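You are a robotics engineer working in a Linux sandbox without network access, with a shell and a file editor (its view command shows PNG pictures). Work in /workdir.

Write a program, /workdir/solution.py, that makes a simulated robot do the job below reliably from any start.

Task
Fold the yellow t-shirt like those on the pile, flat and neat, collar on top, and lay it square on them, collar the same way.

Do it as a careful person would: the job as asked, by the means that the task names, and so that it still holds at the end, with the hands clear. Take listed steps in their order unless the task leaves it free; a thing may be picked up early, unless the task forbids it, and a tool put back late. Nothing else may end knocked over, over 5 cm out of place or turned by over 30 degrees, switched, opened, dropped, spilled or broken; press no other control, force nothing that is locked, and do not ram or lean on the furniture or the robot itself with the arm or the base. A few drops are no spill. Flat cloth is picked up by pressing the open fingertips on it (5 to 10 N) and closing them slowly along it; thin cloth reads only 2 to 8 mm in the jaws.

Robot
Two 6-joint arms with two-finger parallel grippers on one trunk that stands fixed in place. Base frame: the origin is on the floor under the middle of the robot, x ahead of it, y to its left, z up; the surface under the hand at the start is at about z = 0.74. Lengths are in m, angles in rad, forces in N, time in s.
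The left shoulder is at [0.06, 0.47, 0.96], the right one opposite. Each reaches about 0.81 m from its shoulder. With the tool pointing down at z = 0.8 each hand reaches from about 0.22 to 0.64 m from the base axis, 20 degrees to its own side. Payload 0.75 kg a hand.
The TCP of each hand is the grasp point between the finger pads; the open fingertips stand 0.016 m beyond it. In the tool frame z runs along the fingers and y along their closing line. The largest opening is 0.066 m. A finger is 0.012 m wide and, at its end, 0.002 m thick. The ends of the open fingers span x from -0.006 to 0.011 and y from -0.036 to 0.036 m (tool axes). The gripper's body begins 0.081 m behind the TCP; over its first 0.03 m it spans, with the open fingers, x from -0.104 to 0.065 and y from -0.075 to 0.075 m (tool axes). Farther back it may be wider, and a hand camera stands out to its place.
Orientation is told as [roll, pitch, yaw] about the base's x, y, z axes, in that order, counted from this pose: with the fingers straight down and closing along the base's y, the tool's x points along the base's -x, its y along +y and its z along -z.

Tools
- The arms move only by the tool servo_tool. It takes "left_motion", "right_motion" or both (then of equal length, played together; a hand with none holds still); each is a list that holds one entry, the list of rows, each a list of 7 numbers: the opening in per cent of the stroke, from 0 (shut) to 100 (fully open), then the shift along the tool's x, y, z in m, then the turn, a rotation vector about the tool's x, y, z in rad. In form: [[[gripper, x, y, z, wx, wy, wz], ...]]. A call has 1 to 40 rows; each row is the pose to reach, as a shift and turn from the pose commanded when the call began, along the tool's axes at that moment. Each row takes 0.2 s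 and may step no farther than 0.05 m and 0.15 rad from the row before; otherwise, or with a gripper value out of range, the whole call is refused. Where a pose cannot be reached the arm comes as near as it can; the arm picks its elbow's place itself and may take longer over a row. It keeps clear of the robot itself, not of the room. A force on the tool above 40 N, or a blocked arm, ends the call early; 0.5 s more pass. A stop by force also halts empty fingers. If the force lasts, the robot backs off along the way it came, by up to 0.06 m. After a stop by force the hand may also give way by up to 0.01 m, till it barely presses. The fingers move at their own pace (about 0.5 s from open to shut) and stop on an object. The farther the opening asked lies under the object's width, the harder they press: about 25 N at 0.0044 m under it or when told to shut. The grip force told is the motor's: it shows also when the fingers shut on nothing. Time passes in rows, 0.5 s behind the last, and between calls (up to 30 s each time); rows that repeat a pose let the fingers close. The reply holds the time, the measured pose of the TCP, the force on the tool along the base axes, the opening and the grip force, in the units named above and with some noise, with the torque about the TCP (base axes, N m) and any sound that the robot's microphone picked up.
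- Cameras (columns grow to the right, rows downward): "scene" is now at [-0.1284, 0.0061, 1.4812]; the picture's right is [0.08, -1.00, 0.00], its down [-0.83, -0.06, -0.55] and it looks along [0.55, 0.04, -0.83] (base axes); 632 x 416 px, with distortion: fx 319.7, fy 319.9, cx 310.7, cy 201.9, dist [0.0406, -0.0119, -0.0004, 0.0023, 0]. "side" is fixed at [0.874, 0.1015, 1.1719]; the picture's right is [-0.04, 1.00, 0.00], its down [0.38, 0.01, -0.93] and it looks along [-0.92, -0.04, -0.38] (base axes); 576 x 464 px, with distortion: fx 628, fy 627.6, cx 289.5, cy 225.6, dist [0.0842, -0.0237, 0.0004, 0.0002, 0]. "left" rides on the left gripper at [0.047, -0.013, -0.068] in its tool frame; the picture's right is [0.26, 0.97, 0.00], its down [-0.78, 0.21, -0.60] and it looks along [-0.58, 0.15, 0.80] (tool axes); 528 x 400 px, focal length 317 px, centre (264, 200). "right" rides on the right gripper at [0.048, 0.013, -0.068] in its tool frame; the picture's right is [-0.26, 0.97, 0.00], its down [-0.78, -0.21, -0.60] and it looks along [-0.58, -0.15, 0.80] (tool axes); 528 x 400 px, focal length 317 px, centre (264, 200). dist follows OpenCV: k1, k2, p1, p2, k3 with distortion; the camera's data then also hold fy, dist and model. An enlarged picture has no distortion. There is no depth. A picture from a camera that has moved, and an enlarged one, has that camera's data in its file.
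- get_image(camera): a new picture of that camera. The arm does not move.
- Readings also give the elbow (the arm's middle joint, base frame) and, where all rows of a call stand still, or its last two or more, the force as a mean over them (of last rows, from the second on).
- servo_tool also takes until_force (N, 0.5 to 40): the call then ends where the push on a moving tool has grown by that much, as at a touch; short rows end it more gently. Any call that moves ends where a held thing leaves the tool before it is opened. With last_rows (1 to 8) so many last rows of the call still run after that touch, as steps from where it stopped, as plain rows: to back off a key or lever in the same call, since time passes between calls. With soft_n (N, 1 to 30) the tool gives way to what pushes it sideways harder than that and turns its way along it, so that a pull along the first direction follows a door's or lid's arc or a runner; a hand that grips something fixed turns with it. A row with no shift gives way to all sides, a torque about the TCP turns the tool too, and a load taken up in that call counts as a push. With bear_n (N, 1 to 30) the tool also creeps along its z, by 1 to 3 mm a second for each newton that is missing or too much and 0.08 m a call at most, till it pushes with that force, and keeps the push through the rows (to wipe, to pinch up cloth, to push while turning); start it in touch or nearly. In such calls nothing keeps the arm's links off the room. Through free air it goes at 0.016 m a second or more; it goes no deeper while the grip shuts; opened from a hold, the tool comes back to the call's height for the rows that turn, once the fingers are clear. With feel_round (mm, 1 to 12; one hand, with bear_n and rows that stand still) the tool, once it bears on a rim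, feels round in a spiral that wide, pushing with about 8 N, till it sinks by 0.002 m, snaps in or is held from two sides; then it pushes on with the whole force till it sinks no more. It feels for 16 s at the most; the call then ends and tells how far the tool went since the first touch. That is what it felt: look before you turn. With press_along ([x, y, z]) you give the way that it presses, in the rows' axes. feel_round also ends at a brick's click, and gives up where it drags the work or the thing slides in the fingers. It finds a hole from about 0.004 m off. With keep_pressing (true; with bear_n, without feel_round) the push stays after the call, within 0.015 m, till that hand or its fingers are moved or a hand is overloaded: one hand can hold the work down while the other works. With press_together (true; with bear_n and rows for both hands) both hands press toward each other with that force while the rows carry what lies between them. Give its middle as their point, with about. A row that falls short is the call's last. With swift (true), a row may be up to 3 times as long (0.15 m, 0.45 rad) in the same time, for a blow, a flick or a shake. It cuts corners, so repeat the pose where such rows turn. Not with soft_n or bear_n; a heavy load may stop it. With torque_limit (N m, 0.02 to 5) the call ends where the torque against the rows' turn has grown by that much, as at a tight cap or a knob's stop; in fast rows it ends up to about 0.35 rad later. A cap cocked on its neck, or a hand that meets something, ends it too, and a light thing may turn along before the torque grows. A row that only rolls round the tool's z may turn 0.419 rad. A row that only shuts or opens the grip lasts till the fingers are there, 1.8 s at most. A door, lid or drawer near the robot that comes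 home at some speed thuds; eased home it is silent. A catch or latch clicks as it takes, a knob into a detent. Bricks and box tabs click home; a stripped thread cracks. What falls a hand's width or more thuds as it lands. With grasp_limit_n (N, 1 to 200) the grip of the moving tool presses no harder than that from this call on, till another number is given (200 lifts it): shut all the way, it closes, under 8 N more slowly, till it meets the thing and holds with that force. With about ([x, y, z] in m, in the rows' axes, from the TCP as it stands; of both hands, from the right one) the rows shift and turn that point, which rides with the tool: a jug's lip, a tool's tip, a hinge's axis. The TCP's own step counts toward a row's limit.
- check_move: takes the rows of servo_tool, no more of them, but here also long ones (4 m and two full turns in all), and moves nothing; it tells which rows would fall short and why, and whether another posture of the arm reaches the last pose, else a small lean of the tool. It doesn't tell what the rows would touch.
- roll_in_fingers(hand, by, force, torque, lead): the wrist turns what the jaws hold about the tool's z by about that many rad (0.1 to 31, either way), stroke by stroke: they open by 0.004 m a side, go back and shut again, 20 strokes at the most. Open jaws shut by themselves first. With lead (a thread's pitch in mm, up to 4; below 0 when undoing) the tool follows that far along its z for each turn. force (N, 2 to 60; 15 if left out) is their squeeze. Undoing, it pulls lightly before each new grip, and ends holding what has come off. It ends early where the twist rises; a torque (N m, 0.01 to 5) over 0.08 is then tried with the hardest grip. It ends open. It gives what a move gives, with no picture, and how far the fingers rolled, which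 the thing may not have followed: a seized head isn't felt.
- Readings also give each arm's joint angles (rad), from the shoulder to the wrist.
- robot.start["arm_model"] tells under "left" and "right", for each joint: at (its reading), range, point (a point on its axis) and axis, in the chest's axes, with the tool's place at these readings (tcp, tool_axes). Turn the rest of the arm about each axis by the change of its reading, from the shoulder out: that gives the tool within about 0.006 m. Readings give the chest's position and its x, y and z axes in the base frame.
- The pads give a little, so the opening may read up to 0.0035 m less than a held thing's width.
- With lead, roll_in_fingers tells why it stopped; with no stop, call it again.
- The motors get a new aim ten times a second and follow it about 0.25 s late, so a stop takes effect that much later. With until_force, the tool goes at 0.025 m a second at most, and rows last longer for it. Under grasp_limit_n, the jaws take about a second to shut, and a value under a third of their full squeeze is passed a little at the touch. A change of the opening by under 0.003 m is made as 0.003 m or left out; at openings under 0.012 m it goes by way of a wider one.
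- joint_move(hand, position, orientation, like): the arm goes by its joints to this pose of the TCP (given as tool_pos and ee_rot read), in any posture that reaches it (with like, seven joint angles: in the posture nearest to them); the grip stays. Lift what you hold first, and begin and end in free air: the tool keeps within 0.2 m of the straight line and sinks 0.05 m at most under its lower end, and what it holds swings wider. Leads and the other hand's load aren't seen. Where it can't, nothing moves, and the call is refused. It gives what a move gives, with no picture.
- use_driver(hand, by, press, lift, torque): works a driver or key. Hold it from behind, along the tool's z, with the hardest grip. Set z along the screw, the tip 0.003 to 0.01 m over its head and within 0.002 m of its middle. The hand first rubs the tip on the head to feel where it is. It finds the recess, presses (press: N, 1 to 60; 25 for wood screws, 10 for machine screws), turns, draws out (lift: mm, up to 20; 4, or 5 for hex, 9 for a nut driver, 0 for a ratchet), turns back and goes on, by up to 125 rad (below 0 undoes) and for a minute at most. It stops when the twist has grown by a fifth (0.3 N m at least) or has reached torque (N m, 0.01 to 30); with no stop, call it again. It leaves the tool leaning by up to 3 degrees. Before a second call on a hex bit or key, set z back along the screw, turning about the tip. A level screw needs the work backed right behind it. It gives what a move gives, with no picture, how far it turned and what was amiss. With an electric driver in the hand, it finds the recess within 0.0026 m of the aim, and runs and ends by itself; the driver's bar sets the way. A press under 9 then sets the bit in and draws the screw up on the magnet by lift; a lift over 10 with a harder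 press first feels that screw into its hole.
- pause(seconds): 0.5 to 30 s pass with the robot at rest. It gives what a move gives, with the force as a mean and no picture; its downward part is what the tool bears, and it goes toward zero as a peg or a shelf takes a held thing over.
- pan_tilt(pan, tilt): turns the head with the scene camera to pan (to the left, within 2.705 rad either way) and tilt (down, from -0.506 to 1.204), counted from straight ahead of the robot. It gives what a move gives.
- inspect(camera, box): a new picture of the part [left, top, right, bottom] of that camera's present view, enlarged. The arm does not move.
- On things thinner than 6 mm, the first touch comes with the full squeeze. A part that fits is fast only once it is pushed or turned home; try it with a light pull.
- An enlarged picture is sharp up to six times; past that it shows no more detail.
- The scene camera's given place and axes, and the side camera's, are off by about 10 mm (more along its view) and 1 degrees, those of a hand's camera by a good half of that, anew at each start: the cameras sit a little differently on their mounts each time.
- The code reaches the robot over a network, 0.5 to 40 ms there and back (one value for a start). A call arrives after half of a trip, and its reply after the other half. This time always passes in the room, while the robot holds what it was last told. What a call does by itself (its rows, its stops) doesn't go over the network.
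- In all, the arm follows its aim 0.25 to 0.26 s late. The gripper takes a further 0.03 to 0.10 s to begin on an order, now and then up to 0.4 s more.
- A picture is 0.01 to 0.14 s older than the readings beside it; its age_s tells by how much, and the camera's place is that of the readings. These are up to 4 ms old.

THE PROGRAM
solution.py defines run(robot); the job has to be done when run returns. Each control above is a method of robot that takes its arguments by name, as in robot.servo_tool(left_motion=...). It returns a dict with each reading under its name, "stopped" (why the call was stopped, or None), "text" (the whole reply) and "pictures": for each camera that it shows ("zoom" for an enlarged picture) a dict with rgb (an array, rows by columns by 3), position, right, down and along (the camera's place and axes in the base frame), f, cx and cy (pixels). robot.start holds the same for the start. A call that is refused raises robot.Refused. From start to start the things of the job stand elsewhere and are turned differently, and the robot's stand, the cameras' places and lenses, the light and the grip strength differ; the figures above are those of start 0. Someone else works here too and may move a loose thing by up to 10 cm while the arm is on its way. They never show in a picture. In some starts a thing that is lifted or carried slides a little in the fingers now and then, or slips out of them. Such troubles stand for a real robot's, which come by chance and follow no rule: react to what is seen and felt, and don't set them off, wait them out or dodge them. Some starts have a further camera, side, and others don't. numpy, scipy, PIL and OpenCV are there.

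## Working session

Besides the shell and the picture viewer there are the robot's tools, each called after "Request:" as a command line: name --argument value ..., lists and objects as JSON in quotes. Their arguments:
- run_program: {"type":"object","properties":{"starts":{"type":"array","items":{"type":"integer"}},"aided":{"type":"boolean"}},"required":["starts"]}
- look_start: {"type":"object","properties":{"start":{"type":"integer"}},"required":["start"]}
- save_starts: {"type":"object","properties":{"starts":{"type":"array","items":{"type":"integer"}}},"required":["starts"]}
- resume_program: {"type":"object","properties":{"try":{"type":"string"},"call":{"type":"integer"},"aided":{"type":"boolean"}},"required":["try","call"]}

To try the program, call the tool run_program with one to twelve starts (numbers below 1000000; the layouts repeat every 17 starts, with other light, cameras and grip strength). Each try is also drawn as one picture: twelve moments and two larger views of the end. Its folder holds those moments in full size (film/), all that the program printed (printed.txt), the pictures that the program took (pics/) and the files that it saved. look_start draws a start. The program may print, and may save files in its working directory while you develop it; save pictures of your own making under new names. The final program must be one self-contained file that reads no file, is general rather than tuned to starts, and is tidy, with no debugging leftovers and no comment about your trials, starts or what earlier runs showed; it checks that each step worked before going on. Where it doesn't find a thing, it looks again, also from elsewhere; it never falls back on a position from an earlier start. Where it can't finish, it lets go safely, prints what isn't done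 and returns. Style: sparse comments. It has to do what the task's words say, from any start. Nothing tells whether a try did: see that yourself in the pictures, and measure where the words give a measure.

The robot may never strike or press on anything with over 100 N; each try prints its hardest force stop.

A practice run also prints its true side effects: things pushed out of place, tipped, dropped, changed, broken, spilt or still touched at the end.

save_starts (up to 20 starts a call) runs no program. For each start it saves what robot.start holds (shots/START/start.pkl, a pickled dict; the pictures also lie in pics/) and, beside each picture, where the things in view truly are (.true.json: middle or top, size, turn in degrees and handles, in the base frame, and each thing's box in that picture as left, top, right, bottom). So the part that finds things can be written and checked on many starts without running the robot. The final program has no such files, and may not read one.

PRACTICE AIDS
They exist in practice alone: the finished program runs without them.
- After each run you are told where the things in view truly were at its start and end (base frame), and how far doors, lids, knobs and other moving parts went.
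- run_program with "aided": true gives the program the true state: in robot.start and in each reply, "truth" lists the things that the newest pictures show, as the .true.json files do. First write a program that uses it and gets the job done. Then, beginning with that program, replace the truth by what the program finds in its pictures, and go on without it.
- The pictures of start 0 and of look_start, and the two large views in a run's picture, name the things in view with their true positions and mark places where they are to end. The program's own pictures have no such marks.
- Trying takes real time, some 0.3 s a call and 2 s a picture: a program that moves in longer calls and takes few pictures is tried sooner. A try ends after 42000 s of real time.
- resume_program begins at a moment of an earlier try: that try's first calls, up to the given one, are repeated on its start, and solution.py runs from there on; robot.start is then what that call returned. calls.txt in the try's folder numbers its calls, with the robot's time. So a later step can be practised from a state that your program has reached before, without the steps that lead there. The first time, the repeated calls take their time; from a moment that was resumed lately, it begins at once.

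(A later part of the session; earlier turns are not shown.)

```bash
cd /workdir; ls; ls dev; cat mk.sh dev/mk.sh fin.sh dev/fin.sh 2>/dev/null; wc -l dev/*.py
```

```text
__pycache__
dev
pics
runs
shots
solution.py
start0
act.py
act_007.py
act_011.py
act_012.py
act_013.py
act_014.py
act_019.py
act_old.py
big.py
cal_test.py
core.py
core_019.py
corners.py
d3.py
dry.py
e1.py
fake.py
fin.sh
ik.py
job.py
job_007.py
job_011.py
job_012.py
job_013.py
job_014.py
job_018.py
jp.py
land.py
m0.png
m1.png
mk.sh
mont.py
mt.py
piles.py
planb.py
pr.py
pt.py
push.py
push_019.py
r1.py
r2.py
refit.py
s.png
s1.png
see.py
see_019.py
seq.py
shape.py
shape_019.py
sheet.py
sol_007.py
sol_011.py
sol_012.py
sol_014.py
tm.py
tt.py
util.py
x.py
x_old.py
zp.py
zz.py
#!/bin/bash
# usage: mk.sh file...   (concatenated into solution.py)
cd /workdir/dev; cat "$@" > ../solution.py; python3 -m py_compile ../solution.py && echo built
#!/bin/bash
cd /workdir/dev; cat core.py see.py shape.py act.py push.py job.py | grep -v '#D$' | python3 -c "
import sys,re
s=sys.stdin.read()
s=re.sub(r'\n{4,}','\n\n\n',s); s=re.sub(r'\n\n\n(    )',r'\n\n\1',s)
open('../solution.py','w').write(s)"; python3 -m py_compile ../solution.py && echo built; python3 -m pyflakes ../solution.py 2>/dev/null
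   210 dev/act.py
   142 dev/act_007.py
   188 dev/act_011.py
   205 dev/act_012.py
   208 dev/act_013.py
   206 dev/act_014.py
   206 dev/act_019.py
    96 dev/act_old.py
    27 dev/big.py
    48 dev/cal_test.py
   207 dev/core.py
   194 dev/core_019.py
    11 dev/corners.py
    22 dev/d3.py
    42 dev/dry.py
    54 dev/e1.py
    53 dev/fake.py
    13 dev/ik.py
   474 dev/job.py
   259 dev/job_007.py
   333 dev/job_011.py
   424 dev/job_012.py
   348 dev/job_013.py
   374 dev/job_014.py
   374 dev/job_018.py
    17 dev/jp.py
    10 dev/land.py
    14 dev/mont.py
    15 dev/mt.py
    10 dev/piles.py
    92 dev/planb.py
     5 dev/pr.py
     9 dev/pt.py
    84 dev/push.py
   146 dev/push_019.py
    11 dev/r1.py
    31 dev/r2.py
    10 dev/refit.py
   233 dev/see.py
   204 dev/see_019.py
    26 dev/seq.py
   140 dev/shape.py
   132 dev/shape_019.py
     9 dev/sheet.py
   946 dev/sol_007.py
  1090 dev/sol_011.py
  1201 dev/sol_012.py
  1155 dev/sol_014.py
    17 dev/tm.py
    10 dev/tt.py
    25 dev/util.py
    82 dev/x.py
    82 dev/x_old.py
    15 dev/zp.py
    12 dev/zz.py
 10551 total
```

```bash
cd /workdir/dev; cat core.py; cat e1.py
```

```text
import cv2
import numpy as np
from scipy.optimize import least_squares
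from scipy.spatial import cKDTree
from scipy.spatial.transform import Rotation as Rot

HANDS = ('left', 'right')
SIDE = {'left': 1.0, 'right': -1.0}
DOWN = np.diag([-1.0, 1.0, -1.0])
TABLE = 0.74
PILE_TOP = TABLE + 0.042


class Setback(Exception):
    """A step has not worked."""


def A(*v):
    return np.array(v, float)


def unit(v):
    v = np.asarray(v, float)
    return v / (np.linalg.norm(v) + 1e-12)


def heading(v):
    return np.arctan2(v[1], v[0])


def way(angle):
    return A(np.cos(angle), np.sin(angle))


def wrap(angle):
    return (angle + np.pi) % (2 * np.pi) - np.pi


def turn(v):
    return Rot.from_rotvec(v).as_matrix()


def tool(yaw=0.0, lean=(0.0, 0.0)):
    """Fingers down, turned by yaw, then their tips leaned toward the level vector lean (rad)."""
    return turn([lean[1], -lean[0], 0]) @ turn([0, 0, yaw]) @ DOWN


def edge_tool(h, yaw, tilt, roll=0.0):
    """Fingers tilted from the hand's own side across the heading yaw, one above the other unless rolled."""
    return tool(yaw + roll, tilt * way(yaw - SIDE[h] * np.pi / 2))


def project(cam, pts):
    q = np.asarray(pts, float) - cam['position']
    z = q @ cam['along']
    x, y = q @ cam['right'] / z, q @ cam['down'] / z
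    if cam.get('dist') is not None:
        k1, k2, p1, p2, k3 = cam['dist']
        r = np.minimum(x * x + y * y, 2.5)
        g = 1 + r * (k1 + r * (k2 + r * k3))
        x, y = x * g + 2 * p1 * x * y + p2 * (r + 2 * x * x), y * g + p1 * (r + 2 * y * y) + 2 * p2 * x * y
    return np.stack([cam['f'] * x + cam['cx'], cam.get('fy', cam['f']) * y + cam['cy']], -1)


def rays(cam, px):
    px = np.asarray(px, float)
    K = np.array([[cam['f'], 0, cam['cx']], [0, cam.get('fy', cam['f']), cam['cy']], [0, 0, 1]])
    d = cam.get('dist')
    n = cv2.undistortPoints(px.reshape(-1, 1, 2), K, None if d is None else np.asarray(d, float)).reshape(px.shape)
    return n[..., :1] * cam['right'] + n[..., 1:] * cam['down'] + cam['along']


def on_plane(cam, px, z):
    d = rays(cam, px)
    return cam['position'] + d * ((z - cam['position'][2]) / d[..., 2:])


def slack(h, p, R):
    """How far (m) the wrist stays inside the arm's reach at this tool pose."""
    w = p - 0.2 * R[:, 2] - A(0.06, 0.47 * SIDE[h], 0.96)
    droop = max(0.0, 0.16 - np.arctan2(w[2], np.hypot(w[0], w[1])))
    return min(0.588, 0.6 * np.cos(droop)) - np.linalg.norm(w)


def outward(h, p):
    return unit(p[:2] - A(0.06, 0.47 * SIDE[h]))


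def in_reach(h, p, R):
    """R, leaned away from the shoulder by as little as brings p into reach."""
    if slack(h, p, R) >= 0:
        return R
    out = unit(p - A(0.06, 0.47 * SIDE[h], 0.96))
    axis = unit(np.cross(R[:, 2], out))
    lo, hi = 0.0, np.arccos(np.clip(R[:, 2] @ out, -1, 1))
    for _ in range(12):
        mid = (lo + hi) / 2
        lo, hi = (lo, mid) if slack(h, p, turn(axis * mid) @ R) >= 0 else (mid, hi)
    return turn(axis * hi) @ R


BODY = np.array([[0.075, 0.03, -0.055], [0.075, -0.03, -0.055], [-0.104, 0.03, -0.081], [-0.104, -0.03, -0.081],
                 [0.02, 0.075, -0.081], [0.02, -0.075, -0.081], [-0.04, 0.075, -0.081], [-0.04, -0.075, -0.081],
                 [0, 0.04, 0.016], [0, -0.04, 0.016]])


def platform_gap(p, R):
    q = p + BODY @ R.T
    return np.maximum(q[:, 0] - 0.185, q[:, 2] - 0.845).min()


def pinch_pose(h, xy, yaw, z=TABLE):
    """TCP pose with both fingertips level on xy, turned as nearly to yaw as the reach allows."""
    home = heading(outward(h, xy))
    yaw = home + (yaw - home + np.pi / 2) % np.pi - np.pi / 2
    best = None
    for dy in sorted(np.arange(-2.4, 2.41, 0.08), key=abs):
        y = yaw + dy
        if abs(y - home) > 1.9 or (best and best[0] < abs(dy)):
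            continue
        for lean in sorted(np.arange(-0.45, 0.76, 0.05), key=abs):
            R = tool(y, lean * way(y))
            p = A(xy[0], xy[1], z + 0.008 * abs(np.sin(lean))) - 0.016 * R[:, 2]
            s = min(slack(h, p, R), slack(h, p + A(0, 0, 0.05), R), platform_gap(p, R))
            cost = abs(dy) + abs(lean) * 0.8 + 100 * max(0, -s)
            if best is None or cost < best[0]:
                best = (cost, p, R)
            if s >= 0:
                break
    return best[1:]


def pinch_yaw(h, xy, yaw):
    R = pinch_pose(h, xy, yaw)[1]
    return heading([R[1, 1], -R[0, 1]])


class Arms:
    def __init__(self, robot):
        self.robot = robot
        self.r = robot.start
        self.cmd = {h: self.pose(h) for h in HANDS}
        self.grip = {h: 100.0 for h in HANDS}

    def pose(self, h):
        return np.array(self.r[h + '_tool_pos']), Rot.from_euler('xyz', self.r[h + '_ee_rot']).as_matrix() @ DOWN

    def pos(self, h):
        return np.array(self.r[h + '_tool_pos'])

    def astray(self, h):
        p, R = self.pose(h)
        return np.linalg.norm(p - self.cmd[h][0]) > 0.015 or Rot.from_matrix(R.T @ self.cmd[h][1]).magnitude() > 0.08

    def play(self, paths, **kw):
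        """paths: hand -> equally long lists of (position, rotation, opening)."""
        while all(paths.values()):
            rows = {h: np.array([[g, *self.cmd[h][1].T @ (p - self.cmd[h][0]), *Rot.from_matrix(self.cmd[h][1].T @ R).as_rotvec()]
                                 for p, R, g in path[:40]]) for h, path in paths.items()}
            n = min(np.r_[np.linalg.norm(r[:, 4:], axis=1) > 2.6, True].argmax() for r in rows.values())
            began = self.r['t']
            self.r = self.robot.servo_tool(**{h + '_motion': [r[:n].tolist()] for h, r in rows.items()}, **kw)
            for h, path in paths.items():
                self.cmd[h], self.grip[h] = path[n - 1][:2], path[n - 1][2]
            paths = {h: path[n:] for h, path in paths.items()}
            if self.r['t'] - began < 0.2 * n + 0.4 and not self.r['stopped']: log('SHORT', n, self.r['t'] - began, self.r['text'], [k for k in self.r])  #D
            if self.r['stopped'] or self.r['t'] - began < 0.2 * n + 0.4:
                for h in paths:
                    self.cmd[h] = self.pose(h)
                return False
        return True

    def go(self, legs, step=0.047, **kw):
        """legs: list of {hand: (position, rotation, opening)}; None keeps a value. A leg may hold 'step' or 'rows'."""
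        if isinstance(legs, dict):
            legs = [legs]
        hands = [h for h in HANDS if any(h in leg for leg in legs)]
        now = {h: (*self.cmd[h], self.grip[h]) for h in hands}
        paths = {h: [] for h in hands}
        spin = 0.42 if kw.get('swift') else 0.14
        for leg in legs:
            to = {h: tuple(n if v is None else v for v, n in zip((*leg.get(h, ()), None, None, None), now[h])) for h in hands}
            w = {h: Rot.from_matrix(now[h][1].T @ to[h][1]).as_rotvec() for h in hands}

            def at(h, t):
                p = now[h][0] + t * (to[h][0] - now[h][0])
                return p, in_reach(h, p, now[h][1] @ turn(t * w[h])), now[h][2] + t * (to[h][2] - now[h][2])

            ts = np.linspace(0, 1, 25)
            cost = np.full(24, leg.get('rows', 1) / 24.0)
            for h in hands:
                fine = [at(h, t) for t in ts]
                fine[0] = now[h]
                ang = Rot.from_matrix([u[1].T @ v[1] for u, v in zip(fine, fine[1:])]).magnitude()
                cost = np.maximum(cost, np.maximum(ang / leg.get('spin', spin), np.linalg.norm(to[h][0] - now[h][0]) / 24 / leg.get('step', step)))
            total = np.r_[0, np.cumsum(cost)]
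            n = int(np.ceil(total[-1] - 1e-6))
            for h in hands:
                for t in np.interp(np.arange(1, n + 1) / n * total[-1], total, ts):
                    p, R, g = at(h, t)
                    last = paths[h][-1][1] if paths[h] else self.cmd[h][1]
                    v = Rot.from_matrix(last.T @ R).as_rotvec()
                    if np.linalg.norm(v) > spin * 1.05:
                        R = last @ turn(unit(v) * spin * 1.05)
                    paths[h].append((p, R, g))
            now = {h: paths[h][-1] for h in hands}
        return self.play(paths, **kw)


import time, json
CENTRES={0: [0.356, 0.144], 1: [0.31, 0.058], 2: [0.432, 0.026], 3: [0.407, 0.064], 4: [0.335, 0.037], 5: [0.369, -0.013], 6: [0.37, 0.004], 7: [0.435, 0.064], 8: [0.367, -0.008], 9: [0.437, 0.112], 10: [0.408, 0.106], 11: [0.479, 0.067], 12: [0.42, 0.076], 13: [0.43, 0.149], 14: [0.363, 0.149], 15: [0.389, 0.153], 16: [0.478, 0.121]}
def layout(robot):
    c=shirt(robot.start)['centre']
    return min(CENTRES,key=lambda s:np.hypot(CENTRES[s][0]-c[0],CENTRES[s][1]-c[1]))
def shirt(r):
    return next((t for t in r.get('truth',[]) if 'own_corners' in t),None)
def st(a,tag='',hands=HANDS):
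    r=a.r; print('%s t=%.1f real=%.0f'%(tag,r['t'],time.time()-T0),r['stopped'] or '',[l for l in r['text'].split('\n') if l.split(':')[0] not in r or 'sound' in l] or '')
    for h in hands: print('    ',h[0],r[h+'_tool_pos'],'err',((a.pos(h)-a.cmd[h][0])*1000).round().astype(int),'rerr %.2f'%Rot.from_matrix(a.pose(h)[1].T@a.cmd[h][1]).magnitude(),'F',r[h+'_force'],'w',r[h+'_width'],r[h+'_finger_force'])
def tr(r):
    t=shirt(r)
    if t: print('     truth',t['own_corners'],'neck',t['neck'],'open',t['lies_open'],'top',t['top_z'],[(q['centre'][:2],q['yaw']) for q in r['truth'] if 'folded' in q['name']])
    return t
def snap(robot,*cams):
    for c in cams: r=robot.get_image(camera=c) if isinstance(c,str) else robot.inspect(camera='scene',box=c)
    return tr(r)
T0=time.time()
import pickle,sys,builtins
LOG=open('log.txt','w',buffering=1)
def log(*a): builtins.print(*a,file=LOG)
_st,_tr=st,tr
def _redir(f):
    def g(*a,**k):
        so=sys.stdout; sys.stdout=LOG
        try: return f(*a,**k)
        finally: sys.stdout=so
    return g
st,tr=_redir(_st),_redir(_tr)
N=[0]
def shot(job,tag):
    N[0]+=1; r=job.robot.inspect(camera='scene',box=[150,40,560,330]); tr(r)
    cv2.imwrite('v%02d_%s.jpg'%(N[0],tag),r['pictures']['zoom']['rgb'][:,:,::-1])
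    if 'side' in job.robot.start.get('pictures',{}):
        cv2.imwrite('w%02d_%s.jpg'%(N[0],tag),job.robot.get_image(camera='side')['pictures']['side']['rgb'][:,:,::-1])
    log('v%02d_%s'%(N[0],tag))
def keep(job,view,tag,marks=()):
    N[0]+=1; name='v%02d_%s'%(N[0],tag)
    R=job.robot.check_move(left_motion=[[[50,0,0,0,0,0,0]]]); T=tr(R)
    cv2.imwrite(name+'_raw.png',view.im[:,:,::-1].astype(np.uint8))
    json.dump({'truth':T,'all':R.get('truth'),'marks':[list(map(float,m)) for m in marks],'fix':job.eyes.fix.tolist()},open(name+'.json','w'))
    log(name,'area %.4f'%view.area)
    return T
def hand_shot(job,h,tag):
    N[0]+=1
    cv2.imwrite('h%02d_%s_%s.jpg'%(N[0],tag,h),job.robot.get_image(camera=h)['pictures'][h]['rgb'][:,:,::-1])

def close(job, tag, hands=HANDS):
    N[0] += 1
    mid = np.mean([job.arms.pos(h) for h in hands], 0)
    cam = job.eyes.zoom([mid + A(0.12, 0.2, 0.03), mid + A(-0.16, -0.18, -0.06)], 4)
    cv2.imwrite('z%02d_%s.jpg' % (N[0], tag), cam['rgb'][:, :, ::-1])
```

```bash
cd /workdir/dev; cat see.py; cat shape.py
```

```text
RES, X_TOP, Y_LEFT, ROWS, COLS = 0.002, 0.95, 0.75, 400, 760


def to_xy(px):
    px = np.asarray(px, float)
    return np.stack([X_TOP - px[..., 1] * RES, Y_LEFT - px[..., 0] * RES], -1)


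def to_px(xy):
    xy = np.asarray(xy, float)
    return np.stack([(Y_LEFT - xy[..., 1]) / RES, (X_TOP - xy[..., 0]) / RES], -1)


def lift(xy, z):
    xy = np.asarray(xy, float)
    return np.concatenate([xy[..., :2], np.full(xy.shape[:-1] + (1,), float(z))], -1)


GRID = to_xy(np.stack(np.meshgrid(np.arange(COLS), np.arange(ROWS)), -1))


def disc(r):
    return cv2.getStructuringElement(cv2.MORPH_ELLIPSE, (2 * r + 1, 2 * r + 1))


def opened(mask, r):
    return cv2.morphologyEx(mask.astype(np.uint8), cv2.MORPH_OPEN, disc(r)) > 0


def near_to(mask, r):
    return cv2.dilate(mask.astype(np.uint8), disc(r)) > 0


def top_view(cam, z):
    uv = project(cam, lift(GRID, z)).astype(np.float32)
    return cv2.remap(cam['rgb'], uv[..., 0], uv[..., 1], cv2.INTER_LINEAR).astype(np.float32)


def colours(im):
    """Masks of what is warm-coloured, yellow and green in a picture, and its ratio of green to red."""
    r, g, b = np.moveaxis(cv2.GaussianBlur(im, (0, 0), 0.8) + 1, -1, 0)
    chroma = 3 * ((r + g) / 2 - b) / (r + g + b)
    lit = r + g + b > 70
    warm = lit & (chroma > 0.33)
    return warm, warm & (chroma > 0.5) & (g > 0.68 * r) & (g < 0.98 * r), warm & (g > 1.03 * r), g / r


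def biggest(mask, weight=None):
    n, lab = cv2.connectedComponents(mask.astype(np.uint8))
    score = np.bincount(lab.ravel(), (mask if weight is None else weight & mask).ravel(), n)
    return (lab == score.argmax()) & mask


def filled(mask, most=1500):
    n, lab, stats, _ = cv2.connectedComponentsWithStats((~mask).astype(np.uint8), connectivity=4)
    return mask | (stats[:, 4] < most)[lab]


def hull(mask):
    return cv2.fillConvexPoly(np.zeros(mask.shape, np.uint8), cv2.convexHull(cv2.findNonZero(mask.astype(np.uint8))), 1) > 0


def outline(mask):
    return to_xy(max(cv2.findContours(mask.astype(np.uint8), cv2.RETR_EXTERNAL, cv2.CHAIN_APPROX_NONE)[0], key=len)[:, 0])


def sample(img, xy):
    q = np.round(to_px(xy)).astype(int)
    return img[np.clip(q[..., 1], 0, ROWS - 1), np.clip(q[..., 0], 0, COLS - 1)]


def fingertip(cam, p, R):
    """Pixel of the shut fingers' tip, seen against a lighter ground."""
    v = cv2.GaussianBlur(cam['rgb'].astype(np.float32), (0, 0), 1.0).max(2)
    dark = cv2.morphologyEx((v < 0.62 * np.percentile(v, 60)).astype(np.uint8), cv2.MORPH_OPEN, disc(2))
    lab = cv2.connectedComponents(dark)[1]
    u, w = project(cam, p - 0.09 * R[:, 2]).astype(int)
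    near = lab[max(w - 30, 0):max(w + 30, 1), max(u - 60, 0):max(u + 60, 1)]
    if not near.any():
        return None
    q = np.argwhere(lab == np.bincount(near[near > 0]).argmax())[:, ::-1].astype(float)
    s = q @ unit(project(cam, p) - project(cam, p - 0.05 * R[:, 2]))
    return q[s > s.max() - 2].mean(0)


def reaches(h, xy):
    return (np.linalg.norm(xy - A(0.06, 0.47 * SIDE[h]), axis=-1) < 0.675) & (xy[..., 0] > 0.215)


class View:
    """The table seen from above, with the yellow shirt picked out."""

    def __init__(self, im, table):
        self.im = im  #D
        warm, self.yellow, green, hue = colours(im)
        near = cv2.morphologyEx((self.yellow & table).astype(np.uint8), cv2.MORPH_OPEN, disc(2))
        near = cv2.morphologyEx(near, cv2.MORPH_CLOSE, disc(30)) | cv2.dilate(near, disc(3))
        cloth = warm & table & ((near > 0) | ~green)
        self.mask = filled(biggest(cv2.morphologyEx(cloth.astype(np.uint8), cv2.MORPH_OPEN, disc(1)) > 0, self.yellow))
        self.area = self.mask.sum() * RES ** 2
        self.found = self.area > 0.004
        if self.found:
            self.print = opened(self.mask & (hue < np.median(hue[self.mask]) - 0.12), 3)
            self.points = GRID[self.mask]
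            self.centre = self.points.mean(0)
            self.edge = outline(self.mask)
            slope = sample(np.dstack(np.gradient(cv2.GaussianBlur(self.mask.astype(np.float32), (0, 0), 3))), self.edge)
            self.normal = slope / (np.linalg.norm(slope, axis=1, keepdims=True) + 1e-9)
            self.depth = cv2.distanceTransform(self.mask.astype(np.uint8), cv2.DIST_L2, 5) * RES

    def hold(self, h, xy, inset=0.014, yaw=None, half=0.0):
        """The nearest point that the hand reaches, inset inside the outline, with cloth under both fingertips."""
        side = half * way((yaw or 0.0) + np.pi / 2)
        room = np.minimum(sample(self.depth, self.points + side), sample(self.depth, self.points - side))
        lack = np.maximum(inset - self.depth[self.mask], 0) + np.maximum(0.004 - room, 0)
        return self.points[np.argmin(np.linalg.norm(self.points - xy, axis=1) + 30 * lack + 9 * ~reaches(h, self.points))]

    def outward(self, xy):
        near = np.linalg.norm(self.points - xy, axis=1)
        return unit(xy - self.points[near < near.min() + 0.05].mean(0))

    def farthest(self, xy):
        return self.edge[np.linalg.norm(self.edge - xy, axis=1).argmax()]

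    def nearest(self, xy):
        return self.edge[np.linalg.norm(self.edge - xy, axis=1).argmin()]

    def tips(self):
        """Corners of the outline as (sharpness, point, outward direction), sharpest first."""
        cover = cv2.filter2D(self.mask.astype(np.float32), -1, disc(20) / np.float32(disc(20).sum()))
        sharp = 0.5 - sample(cover, self.edge)
        out = []
        for i in np.argsort(-sharp):
            p = self.edge[i]
            if sharp[i] < 0.07:
                break
            if all(np.linalg.norm(p - q[1]) > 0.035 for q in out):
                out.append((sharp[i], p, unit(p - self.points[np.linalg.norm(self.points - p, axis=1) < 0.04].mean(0))))
        return out


class Eyes:
    def __init__(self, robot):
        self.robot = robot
        self.fix = np.zeros(10)
        self.table = np.ones((ROWS, COLS), bool)
        self.left_edge = Y_LEFT
        self.face(0.0)

    def face(self, pan):
        self.robot.pan_tilt(pan=pan, tilt=0.87)
        self.wide = self.robot.get_image(camera='scene')['pictures']['scene']

    def seek(self, find, name):
        """What find() sees, from straight ahead or else with the head turned to either side."""
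        thing = find()
        for pan in (-0.45, 0.45, 0.0):
            if thing.found:
                break
            self.face(pan)
            thing = find()
            if thing.found and pan:
                self.face(0.0)
        if not thing.found:
            raise Setback('the %s is not in sight' % name)
        return thing

    def fixed(self, cam, fix=None):
        fix = self.fix if fix is None else fix
        return {**cam, 'position': cam['position'] + fix[:3], **{k: turn(fix[3:6]) @ cam[k] for k in ('right', 'down', 'along')}}

    def offset(self, h):
        return self.fix[6:8] if h == 'left' else self.fix[8:10]

    def whole(self):
        self.wide = self.robot.get_image(camera='scene')['pictures']['scene']
        return self.fixed(self.wide)

    def zoom(self, pts, margin=12):
        """Enlarged picture that takes in these points of space."""
        uv = project(self.fixed(self.wide), pts)
        h, w = self.wide['rgb'].shape[:2]
        lo, hi = np.maximum(uv.min(0) - margin, 0), np.minimum(uv.max(0) + margin, (w, h))
        return self.robot.inspect(camera='scene', box=[int(v) for v in (*lo, *hi)])['pictures']['zoom']

    def find_table(self):
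        im = top_view(self.whole(), TABLE)
        ground = np.median(im[(GRID[..., 0] > 0.3) & (GRID[..., 0] < 0.8) & (abs(GRID[..., 1]) < 0.5)], 0)
        like = np.linalg.norm(im / (im.sum(2, keepdims=True) + 1) - ground / ground.sum(), axis=2) < 0.045
        like = biggest(cv2.morphologyEx((like & (im.sum(2) > 0.5 * ground.sum())).astype(np.uint8), cv2.MORPH_OPEN, disc(5)) > 0)
        self.table = near_to(hull(like), 3)
        band = like & (GRID[..., 0] > 0.3) & (GRID[..., 0] < 0.7)
        self.left_edge = float(np.median([GRID[r, band[r], 1].max() for r in np.nonzero(band.any(1))[0]]))

    def calibrate(self, seen):
        """Fits the camera's mounting error and each hand's offset to sightings (hand, picture, tip, pixel)."""
        def misfit(x):
            d = [(on_plane(self.fixed(cam, x), px, tip[2]) - tip)[:2] - (x[6:8] if h == 'left' else x[8:10]) for h, cam, tip, px in seen]
            return np.r_[np.ravel(d) / 0.002, x[:3] / 0.012, x[3:6] / 0.02, x[6:] / 0.003]
        self.fix = least_squares(misfit, np.zeros(10), loss='soft_l1', x_scale=0.01).x
        return np.linalg.norm(misfit(self.fix)[:-10].reshape(-1, 2), axis=1) * 0.002

    def shirt(self, z):
        view = View(top_view(self.whole(), z), self.table)
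        if view.found:
            view = View(top_view(self.fixed(self.zoom(lift(view.edge, z), 16)), z), self.table)
        return view

    def over_table(self, z):
        """Where things of this height are seen against the table."""
        eye = self.fixed(self.wide)['position']
        behind = eye[:2] + (GRID - eye[:2]) * (eye[2] - TABLE) / (eye[2] - z)
        return sample(~near_to(~self.table, 8), behind) & (GRID[..., 0] > 0.205) & (GRID[..., 0] < 0.85)

    def pile(self, glance=False):
        """The pile in a new, enlarged picture, or at a glance in the last one."""
        z = PILE_TOP - 0.007
        table = self.over_table(z)
        pile = Pile(top_view(self.fixed(self.wide) if glance else self.whole(), z), table)
        if pile.found and not glance:
            closer = Pile(top_view(self.fixed(self.zoom(lift(pile.frame(BOX * pile.size), z), 16)), z), table)
            pile = closer if closer.found else pile
        return pile

    def has_moved(self, frame):
        """Whether the pile has left this frame since the last picture."""
        before = top_view(self.fixed(self.wide), PILE_TOP)[..., 0]
        now = top_view(self.whole(), PILE_TOP)[..., 0]
        gap = gap_to(frame, GRID)
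        light = 0.7 * np.median(before[gap < 0])
        return opened((now > light) & ~near_to(before > light, 3) & (gap < 0.1), 2).sum() > 150


# Half the outline of the shirt lying flat: along it from the back of the neck, and across it.
HALF = A([0, 0], [0.013, 0.053], [-0.033, 0.137], [-0.104, 0.249], [-0.188, 0.195], [-0.175, 0.16], [-0.415, 0.158])
CUFF, HEM = HALF[3], HALF[6]
SHAPE = np.vstack([HALF, HALF[:0:-1] * (1, -1)])
FOLDED = A(0.229, 0.189)
BOX = A([0.5, 0.5], [-0.5, 0.5], [-0.5, -0.5], [0.5, -0.5])


def traced(corners, gap=0.012):
    """Points along a polygon that runs anticlockwise, and their outward normals."""
    points, normals = [], []
    for a, b in zip(corners, np.roll(corners, -1, 0)):
        n = max(1, round(np.linalg.norm(b - a) / gap))
        points += [a + (b - a) * (k + 0.5) / n for k in range(n)]
        normals += [unit(A(b[1] - a[1], a[0] - b[0]))] * n
    return np.array(points), np.array(normals)


RIM, RIM_OUT = traced(SHAPE)
TOP, BOTTOM = RIM[:, 0] > -0.24, RIM[:, 0] < -0.29
SHOULDERS = (RIM[:, 0] > -0.065) & (abs(RIM[:, 1]) < 0.185)
YOKE = (RIM[:, 0] > -0.04) & (abs(RIM[:, 1]) < 0.11)


def spin(angle):
    return A([np.cos(angle), -np.sin(angle)], [np.sin(angle), np.cos(angle)])


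class Frame:
    """A place and direction on the table."""

    def __init__(self, origin, angle):
        self.origin, self.angle = np.asarray(origin, float), float(wrap(angle))

    def __call__(self, local):
        return self.origin + np.asarray(local, float) @ spin(self.angle).T

    def local(self, xy):
        return (np.asarray(xy, float) - self.origin) @ spin(self.angle)


class Match:
    """The pose in which a part of the flat shirt's outline best fits the outline that is seen."""

    def __init__(self, view, part, guess=None):
        self.view = view
        self.tree = cKDTree(np.c_[view.edge, 0.02 * view.normal])
        guesses = [Frame(guess(A(u, 0)), guess.angle) for u in (0, -0.01, -0.02)] if guess else self.guesses(part)
        self.frame = max((self.refined(f, part) for f in guesses), key=lambda f: self.near(f)[0][part].sum())
        self.fit = self.near(self.frame)[0]
        self.score = self.fit[part].mean()

    def guesses(self, part):
        found, view = [], self.view
        edge, normal = view.edge[::3], view.normal[::3]
        for angle in np.arange(0, 2 * np.pi, 0.1):
            i, j = np.nonzero(RIM_OUT[part] @ spin(angle).T @ normal.T > 0.93)
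            cell = np.floor((edge[j] - (RIM[part] @ spin(angle).T)[i] - view.centre) / 0.008 + 80).astype(int).clip(0, 159)
            votes = cv2.GaussianBlur(np.bincount(cell @ (160, 1), minlength=160 * 160).reshape(160, 160).astype(np.float32), (0, 0), 1)
            found.append((votes.max(), Frame(view.centre + (np.array(divmod(votes.argmax(), 160)) - 79.5) * 0.008, angle)))
        return [frame for _, frame in sorted(found, key=lambda f: -f[0])[:14]]

    def near(self, frame):
        gap, j = self.tree.query(np.c_[frame(RIM), 0.02 * RIM_OUT @ spin(frame.angle).T])
        return np.exp(-(gap / 0.014) ** 4), self.view.edge[j]

    def refined(self, frame, part):
        for _ in range(8):
            weight, seen = self.near(frame)
            weight = np.sqrt(weight * part)
            miss = ((frame.local(seen) - RIM) * RIM_OUT).sum(1)
            rate = np.c_[RIM_OUT, RIM[:, 0] * RIM_OUT[:, 1] - RIM[:, 1] * RIM_OUT[:, 0]] * weight[:, None]
            move = np.linalg.solve(rate.T @ rate + np.diag([0.3, 0.3, 0.01]), rate.T @ (miss * weight))
            frame = Frame(frame(move[:2]), frame.angle + move[2])
        return frame


def rectangle(mask, about=None):
    """Frame and size of the rectangle that an area fills; it points along the longer side, or nearest to about."""
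    points = GRID[mask]
    angles = np.arange(-np.pi / 2, np.pi / 2, 0.01) if about is None else about + np.arange(-0.75, 0.75, 0.01)
    spans = np.array([np.diff(np.percentile(points[::3] @ spin(a), (2, 98), axis=0), axis=0)[0] for a in angles])
    angle = angles[np.argmin(spans.prod(1) + (about is None) * (spans[:, 0] < spans[:, 1]))]
    lo, hi = np.percentile(points @ spin(angle), (0.2, 99.8), axis=0)
    return Frame(spin(angle) @ (lo + hi) / 2, angle), hi - lo + 2 * RES


def gap_to(frame, xy):
    """How far points lie outside the pile with this frame; inside it is below zero."""
    out = abs(frame.local(xy)) - FOLDED / 2
    return np.linalg.norm(np.maximum(out, 0), axis=-1) + np.minimum(out.max(-1), 0)


def reach_out(view, frame, side, station, band=0.01):
    """How far the cloth reaches to one side (1 or -1) of the frame's axis at a station along it."""
    u, v = frame.local(view.edge).T
    return (side * v)[abs(u - station) < band].max(initial=0)


class Pile:
    """The top shirt of the pile: its frame points from its middle to its collar."""

    def __init__(self, im, table):
        warm = colours(im)[0]
        red = im[..., 0]
        pale = table & ~warm & (im.min(2) > 0.62 * im.max(2)) & (red > 0.6 * np.percentile(red[table & ~warm], 99.5))
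        pale = biggest(opened(pale, 4))
        self.found = pale.sum() * RES ** 2 > 0.012
        if self.found:
            mask = hull(biggest(opened(table & ~warm & (red > 0.7 * np.median(red[pale])), 1), pale))
            self.frame, self.size = rectangle(mask)
            picture = self.frame.local(GRID[warm & mask])
            self.found = len(picture) > 100 and (abs(self.size - FOLDED) < 0.035).all()
            log('   pile size', self.size.round(3), len(picture))  #D
        if self.found and picture[:, 0].mean() > 0:
            self.frame = Frame(self.frame.origin, self.frame.angle + np.pi)


class Bundle:
    """The folded shirt: its frame points from its middle to its collar, roughly toward the angle about."""

    def __init__(self, view, about):
        self.mask = biggest(view.mask & hull(biggest(opened(view.yellow & view.mask, 2))))
        self.edge = outline(self.mask)
        self.frame, self.size = rectangle(self.mask, about)
        self.picture = self.frame.local(GRID[view.print & self.mask])

    def flaw(self):
        stations = np.arange(0.015 - self.size[0] / 2, self.size[0] / 2 - 0.03, 0.01)
        sides = [[reach_out(self, self.frame, s, u, 0.005) for u in stations] for s in (1, -1)]
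        fill = self.mask.sum() * RES ** 2 / self.size.prod()
        log('   bundle', self.frame.origin.round(3), round(np.degrees(self.frame.angle)), self.size.round(3), 'fill', round(fill, 3), 'out', [round(max(s) - np.median(s), 3) for s in sides], 'print', len(self.picture), self.picture.mean(0).round(3) if len(self.picture) else '')  #D
        if (abs(self.size - FOLDED) > 0.023).any():
            return 'the folded shirt is not the size of the others'
        if fill < 0.85 or max(max(side) - np.median(side) for side in sides) > 0.014:
            return 'the folded shirt is not square'
        if len(self.picture) < 300 or abs(self.picture[:, 1].mean()) > 0.022:
            return 'the front does not show in the middle'
```

```bash
cd /workdir/dev; cat act.py; cat push.py
```

```text
UP = A(0, 0, 1)
PARK = {'left': A(0.29, 0.42, 1.08), 'right': A(0.29, -0.5, 1.08)}
STROKE = 0.00066


def low_pose(h, xy, z, R):
    """Pose with the fingertips at xy and z, or as little higher as keeps the gripper clear."""
    for rise in np.arange(0, 0.1, 0.003):
        p = lift(xy, z + rise) - 0.016 * in_reach(h, lift(xy, z + rise + 0.012), R)[:, 2]
        lean = in_reach(h, p, R)
        if (p + BODY[:8] @ lean.T)[:, 2].min() > TABLE + 0.012 and platform_gap(p, lean) > -0.008:
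            break
    return p, lean


def give(h, p, R):
    """How far the arm yields to an upward force, in m per N; it is stiffer where the fingers point away from it."""
    return np.linalg.norm(p[:2] - A(0.06, 0.47 * SIDE[h])) ** 2 / (250 + 280 * max(0.0, R[:2, 2] @ outward(h, p)))


def nearest_yaw(h, xy, yaw):
    """Of the two yaws that close along the same line, the one that twists the wrist less."""
    home = heading(outward(h, xy))
    return home + (yaw - home + np.pi / 2) % np.pi - np.pi / 2


class Hands:
    """Picking up, carrying and laying down cloth."""

    def __init__(self, robot):
        self.robot = robot
        self.arms = Arms(robot)
        self.yaw = {h: 0.0 for h in HANDS}
        self.held = ()
        self.park(opening=0)
        self.eyes = Eyes(robot)

    def park(self, hands=HANDS, opening=60):
        a = self.arms
        for step in (0.12, 0.06, 0.03):
            rise = {}
            for h in hands:
                p, R = a.cmd[h]
                rise[h] = (lift(p[:2] - np.clip(0.04 - slack(h, p, R), 0, 0.04) * outward(h, p), max(p[2], 0.87)),)
            if a.go([{**rise, 'step': step / 2}, {h: (PARK[h], tool(), opening) for h in hands}], step=step, swift=True):
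                if not any(a.astray(h) for h in hands):
                    return
            st(a, 'PARK STOP')  #D
            a.cmd.update({h: a.pose(h) for h in hands if a.astray(h)})

    def calibrate(self):
        a, eyes, seen = self.arms, self.eyes, []
        for x, y in ((0.3, 0.36), (0.58, 0.4), (0.57, 0.2), (0.33, 0.1)):
            a.go({h: (A(x, SIDE[h] * y - (0.1 if h == 'right' else 0), 0.875), tool(), 0) for h in HANDS}, step=0.08, swift=True)
            a.go({h: (a.cmd[h][0] - 0.015 * UP,) for h in HANDS})
            for h in HANDS:
                p, R = a.pose(h)
                cam = eyes.zoom([p + A(0, 0.1, -0.05), p + A(0, -0.1, -0.05), p + 0.12 * UP])
                px, tip = fingertip(cam, p, R), p + R @ A(0.003, 0, 0.016)
                if px is not None and np.linalg.norm(on_plane(cam, px, tip[2]) - tip) < 0.06:
                    seen.append((h, cam, tip, px))
        misfit = eyes.calibrate(seen)
        log('calibration', (misfit * 1000).round(1), (eyes.fix * 1000).round())  #D
        self.park()
        eyes.find_table()

    def tip(self, h):
        p, R = self.arms.pose(h)
        return (p + 0.016 * R[:, 2])[:2] + self.eyes.offset(h)

    def lag(self, h):
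        return (self.arms.pos(h) - self.arms.cmd[h][0]).clip(-0.02, 0.02)

    def empty(self, h):
        return self.arms.r[h + '_width'] < 0.0006

    def place(self, h, xy, z, R=None):
        return low_pose(h, xy - self.eyes.offset(h), z, tool(self.yaw[h]) if R is None else R)

    def carry(self, legs, **kw):
        a = self.arms
        if not a.go(legs, **kw):
            st(a, 'STOP')  #D
            raise Setback('a move was stopped')
        if any(self.empty(h) for h in self.held):
            st(a, 'LOST')  #D
            raise Setback('the cloth slipped')

    def touch_down(self, poses, opening, force=10.5, hover=0.04, again=False):
        """Brings the open hands down on poses (hand -> (position, rotation)); gives the positions that press with the force."""
        a = self.arms
        above = [] if again else [{h: (p + (hover + 0.07) * UP, R, opening / STROKE) for h, (p, R) in poses.items()}]
        self.carry(above + [{**{h: (p + hover * UP, R, opening / STROKE) for h, (p, R) in poses.items()}, 'step': 0.04}], step=0.1, swift=True)
        soft = {h: give(h, *poses[h]) for h in poses}
        aim = {h: p - self.lag(h) * (1, 1, 0) - 0.8 * force * soft[h] * UP for h, (p, R) in poses.items()}
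        for _ in range(6):
            self.carry({h: (aim[h],) for h in poses}, step=0.025)
            st(a, 'down', poses)  #D
            felt = {h: a.r[h + '_force'][2] for h in poses}
            for h in poses:
                aim[h] = aim[h] - (max(force - felt[h], -10) * soft[h] + 0.003 * (felt[h] < 4.5)) * UP
            if min(felt.values()) > max(force - 3.5, 5.0):
                break
        return aim

    def pinch(self, holds, toward, opening=0.036, hover=0.04, rise=0.04, ground=TABLE):
        """holds: hand -> (point, yaw). Presses the open fingertips on the cloth there and shuts them.

        A hand that comes up empty tries again a little nearer to the point toward."""
        a = self.arms
        for attempt in range(3):
            poses = {h: pinch_pose(h, xy - self.eyes.offset(h), yaw, ground) for h, (xy, yaw) in holds.items()}
            for h, (p, R) in poses.items():
                home = heading(outward(h, p))
                self.yaw[h] = home + wrap(heading([R[1, 1], -R[0, 1]]) - home)
            aim = self.touch_down(poses, opening, 10.5 + 1.5 * attempt, hover, attempt > 0)
            top = {h: lift(aim[h], a.pos(h)[2] + rise + 0.01) for h in poses}
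            a.go([{h: (aim[h],) for h in poses}] + [{h: (aim[h] + 0.0012 * k * UP, None, 0) for h in poses} for k in (-1, 0, -1, 0, 1)] +
                 [{h: (top[h],) for h in poses}])
            st(a, 'shut', poses)  #D
            self.held = tuple(h for h in HANDS if (h in self.held or h in poses) and not self.empty(h))
            holds = {h: (xy + 0.007 * unit(toward - xy), yaw) for h, (xy, yaw) in holds.items() if self.empty(h)}
            if not holds:
                return
        raise Setback('the fingers came up empty')

    def nip(self, holds, opening, tilt, thick):
        """holds: hand -> (point on an edge, level direction into the cloth). Gives the thinner hold.

        One finger pins the cloth while the other sweeps the edge, with all its layers, up against it."""
        a, poses, across = self.arms, {}, {}
        for h, (xy, inward) in holds.items():
            foot = lift(xy - self.eyes.offset(h) - 0.009 * inward, TABLE)
            R = in_reach(h, foot + lift(0.6 * opening * inward, 0.02), tool(heading(inward) + SIDE[h] * np.pi / 2, tilt * inward))
            across[h] = R[:, 1] * np.sign(R[:2, 1] @ inward)
            poses[h] = foot + (opening / 2 + 0.002) * across[h] - 0.016 * R[:, 2], R
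        aim = self.touch_down(poses, opening, 8.5, 0.045)
        legs = [{h: (aim[h],) for h in poses}]
        for width in np.linspace(opening, 0, 8)[1:]:
            rise = max(0.0, thick - width)
            legs.append({h: (aim[h] + (opening - width) / 2 * across[h] * (1, 1, -1) + rise * (across[h][2] + 0.5) * UP, None, width / STROKE)
                         for h in poses})
        legs += [{h: (legs[-1][h][0] + z * UP,) for h in poses} for z in (0.0012, 0.0024, 0.0036, 0.025)]
        self.carry(legs)
        self.held = tuple(poses)
        st(a, 'nipped', poses)  #D
        return min(a.r[h + '_width'] for h in poses)

    def unclasp(self):
        """Opens the upper fingers and draws the lower ones out from under the cloth."""
        a, self.held = self.arms, ()
        wide, clear = {}, {}
        for h in HANDS:
            p, R = a.cmd[h]
            wide[h] = (p + 0.016 * R[:, 1] * np.sign(R[2, 1]), None, 55)
            clear[h] = (wide[h][0] - 0.05 * lift(unit(R[:2, 2]), 0) + 0.008 * UP,)
        a.go([{**wide, 'rows': 3}, {**clear, 'rows': 3}, {h: (clear[h][0] + 0.04 * UP,) for h in HANDS}])
        self.park()

    def unnip(self):
        """Opens both hands and lifts them outward off the cloth."""
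        a, self.held = self.arms, ()
        legs = [{h: (a.cmd[h][0] + A(-0.3 * out, SIDE[h] * out, up), None, 45) for h in HANDS} for out, up in ((0, 0.008), (0.024, 0.025), (0.034, 0.08))]
        a.go([{**leg, 'rows': rows} for leg, rows in zip(legs, (3, 2, 1))])
        self.park()

    def let_go(self, opening=60, away=(0, 0), hands=None):
        a = self.arms
        hands = hands or self.held or HANDS
        self.held = tuple(h for h in self.held if h not in hands)
        a.go([{h: (None, None, opening) for h in hands},
              {h: (a.cmd[h][0] + lift(away, 0.04),) for h in hands}])
        self.park(hands if self.held else HANDS)

    def set_down(self, goals):
        """Brings the fingertips to goals (hand -> (point, height, rotation)), making up for the arms' lag."""
        self.carry({h: self.place(h, xy - 0.7 * self.lag(h)[:2].clip(-0.012, 0.012), z - 0.004, R) for h, (xy, z, R) in goals.items()}, step=0.02)
        for h, (xy, z, R) in goals.items(): log('   set down', h, 'off', ((self.tip(h) - xy) * 1000).round(), 'z', self.arms.pos(h)[2])  #D

    def pair(self, mid, z, span, turned=0.0):
        across = way(turned + np.pi / 2)
        legs = {}
        for h in HANDS:
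            xy = mid + SIDE[h] * span / 2 * across
            out = outward(h, xy)
            R = tool(heading(out) + np.clip(self.yaw[h] + turned - heading(out), -2.0, 2.0), max(0.0, 2.5 * (z - 1.0)) * out)
            legs[h] = self.place(h, xy, z, R) if z < 0.83 else (lift(xy, z) - 0.016 * R[:, 2], R)
        return legs

    def hold_up(self, mid, z, limit):
        """Lifts what both hands hold and draws it taut between them; gives the span."""
        line = self.tip('left') - self.tip('right')
        span = np.linalg.norm(line)
        for h in HANDS:
            self.yaw[h] -= wrap(heading(line) - np.pi / 2)
        self.carry(self.pair(mid, z, span), step=0.07, swift=True)
        while True:
            got = np.linalg.norm(self.tip('left') - self.eyes.offset('left') - self.tip('right') + self.eyes.offset('right'))
            log('   span %.3f got %.3f' % (span, got))  #D
            if span - got > 0.018 or span >= limit - 0.008:
                return got
            span = min(span + 0.035, limit)
            self.carry(self.pair(mid, z, span))


def trail(start, end, top, bottom):
    """Way down for the hand of a hanging cloth, so that the cloth lies out taut from start toward end."""
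    return [(start + s * (end - start), bottom + h * (top - bottom)) for s, h in ((0.34, 0.72), (0.66, 0.42), (0.89, 0.16), (1.0, 0.0))]


RUN_UP = 0.036
FORWARD_LEAN = 0.33, 0.45, 0.58, 0.7
ANY_LEAN = FORWARD_LEAN + (0.16, 0.0, -0.16)


def as_complex(xy):
    return np.asarray(xy)[..., 0] + 1j * np.asarray(xy)[..., 1]


def as_xy(z):
    return np.stack([np.real(z), np.imag(z)], -1)


class Pushes:
    """Ways to slide the pile with two fingertips on one of its sides; places and directions are complex numbers."""

    def __init__(self, leans, keep_off=()):
        self.leans = np.array(leans)
        self.keep_off = as_complex(np.reshape(keep_off, (-1, 2)))
        kinds = np.meshgrid(range(4), np.arange(0.015, 0.56, 0.015), np.arange(-3, 3.1, 0.5), np.arange(-0.55, 0.56, 0.11))
        side, length, bend, slip = (v.reshape(-1, 1) for v in kinds)
        self.normal, half = 1j ** side, FOLDED[side % 2] / 2
        aside = -0.012 * bend - half * slip
        self.twist = np.exp(1j * length * bend * np.linspace(0, 1, 7))
        steps = np.c_[0 * length, self.twist[:, 1:] + self.twist[:, :-1]] * length / 12
        self.shift = self.normal * (1 + 1j * slip) * np.cumsum(steps, 1)
        self.touch = 0.004 - half + 1j * aside.clip(-0.042, 0.042)
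        strain = (0.0007 * bend ** 2 + 0.03 * slip ** 2) * np.sqrt(length) + 0.4 * np.maximum(abs(aside) - 0.05, 0)
        self.cost = (0.008 + 0.02 * length + strain)[:, 0]

    def tracks(self, place, facing):
        """For each push from this pose: the pile's places and facings, the fingertips' places and the ways they face."""
        places, facings = place + facing * self.shift, facing * self.twist
        normals = facings * self.normal
        tips = places + normals * self.touch
        return places, facings, np.c_[tips[:, 0] - RUN_UP * normals[:, 0], tips], np.c_[normals[:, 0], normals]

    def lean(self, h, tips, normals):
        """The best lean of the fingers at each of these places, or nan where the hand cannot be."""
        lean, tips, normals = self.leans, tips[..., None], normals[..., None]
        wrist = abs(tips - 0.216 * np.sin(lean) * normals - (0.06 + 0.47j * SIDE[h]))
        rear = tips.real - (0.097 * np.sin(lean) + 0.075 * np.cos(lean)) * normals.real - 0.06 * abs(normals.imag)
        fine = (wrist > 0.19) & (wrist < 0.586 - 0.03 * np.maximum(lean - 0.4, 0)) & (rear > 0.19)
        return np.where(fine.any(-1), lean[fine.argmax(-1)], np.nan)

    def costs(self, place, facing):
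        places, facings, tips, normals = self.tracks(place, facing)
        corners = places[..., None] + facings[..., None] * as_complex(BOX * FOLDED)
        room = np.minimum(corners.real - 0.19, 0.7 - abs(corners.imag)).min(-1)
        for point in self.keep_off:
            local = (point - places) / facings
            room = np.minimum(room, np.maximum(abs(local.real) - FOLDED[0] / 2, abs(local.imag) - FOLDED[1] / 2) - 0.012)
        blocked = np.maximum(np.minimum(room[:, 0], 0) - room.min(1), 0)
        able = {h: np.isfinite(self.lean(h, tips, normals)).all(1) for h in HANDS}
        return self.cost + 3 * blocked + ~(able['left'] | able['right']), able['right']

    def first(self, frame, goal):
        """The first of the one or two pushes that best bring the pile to the goal: its hand and its stations."""
        aim = np.exp(1j * goal.angle)

        def miss(place, facing):
            return np.c_[as_xy(place) - goal.origin, 0.11 * np.angle(facing / aim)]

        start = as_complex(frame.origin), np.exp(1j * frame.angle)
        places, facings, tips, normals = self.tracks(*start)
        cost, by_right = self.costs(*start)
        left = miss(places[:, -1], facings[:, -1])
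        rest = np.minimum((left ** 2).sum(1) / 0.04, 0.03 + 0.2 * np.linalg.norm(left * (2, 1, 1), axis=1))
        facing = aim / self.twist[:, -1:]
        place = as_complex(goal.origin) - facing * self.shift[:, -1:]
        second = self.costs(place, facing)[0]
        usable = second < 0.05
        if usable.sum() > 8:
            gap, j = cKDTree(miss(place[usable, 0], facing[usable, 0])).query(left, 8, distance_upper_bound=0.05)
            rest = np.minimum(rest, (gap ** 2 / 0.04 + np.r_[second[usable], 0][j]).min(1))
        i = np.argmin(cost + rest)
        if cost[i] > 1:
            raise Setback('no hand can push the pile')
        h = 'right' if by_right[i] else 'left'
        self.last = places[i, -1], facings[i, -1]  #D
        log('   push', h, 'side', np.angle(self.normal[i, 0], True), 'aside', self.touch[i, 0].imag.round(3), 'slip', np.angle(self.shift[i, 1] / self.normal[i, 0]).round(2), 'to', places[i, -1].round(3), np.angle(facings[i, -1], True).round(), 'cost', cost[i].round(3), rest[i].round(3), self.lean(h, tips[i], normals[i]))  #D
        return h, as_xy(tips[i]), np.unwrap(np.angle(normals[i])), self.lean(h, tips[i], normals[i])
```

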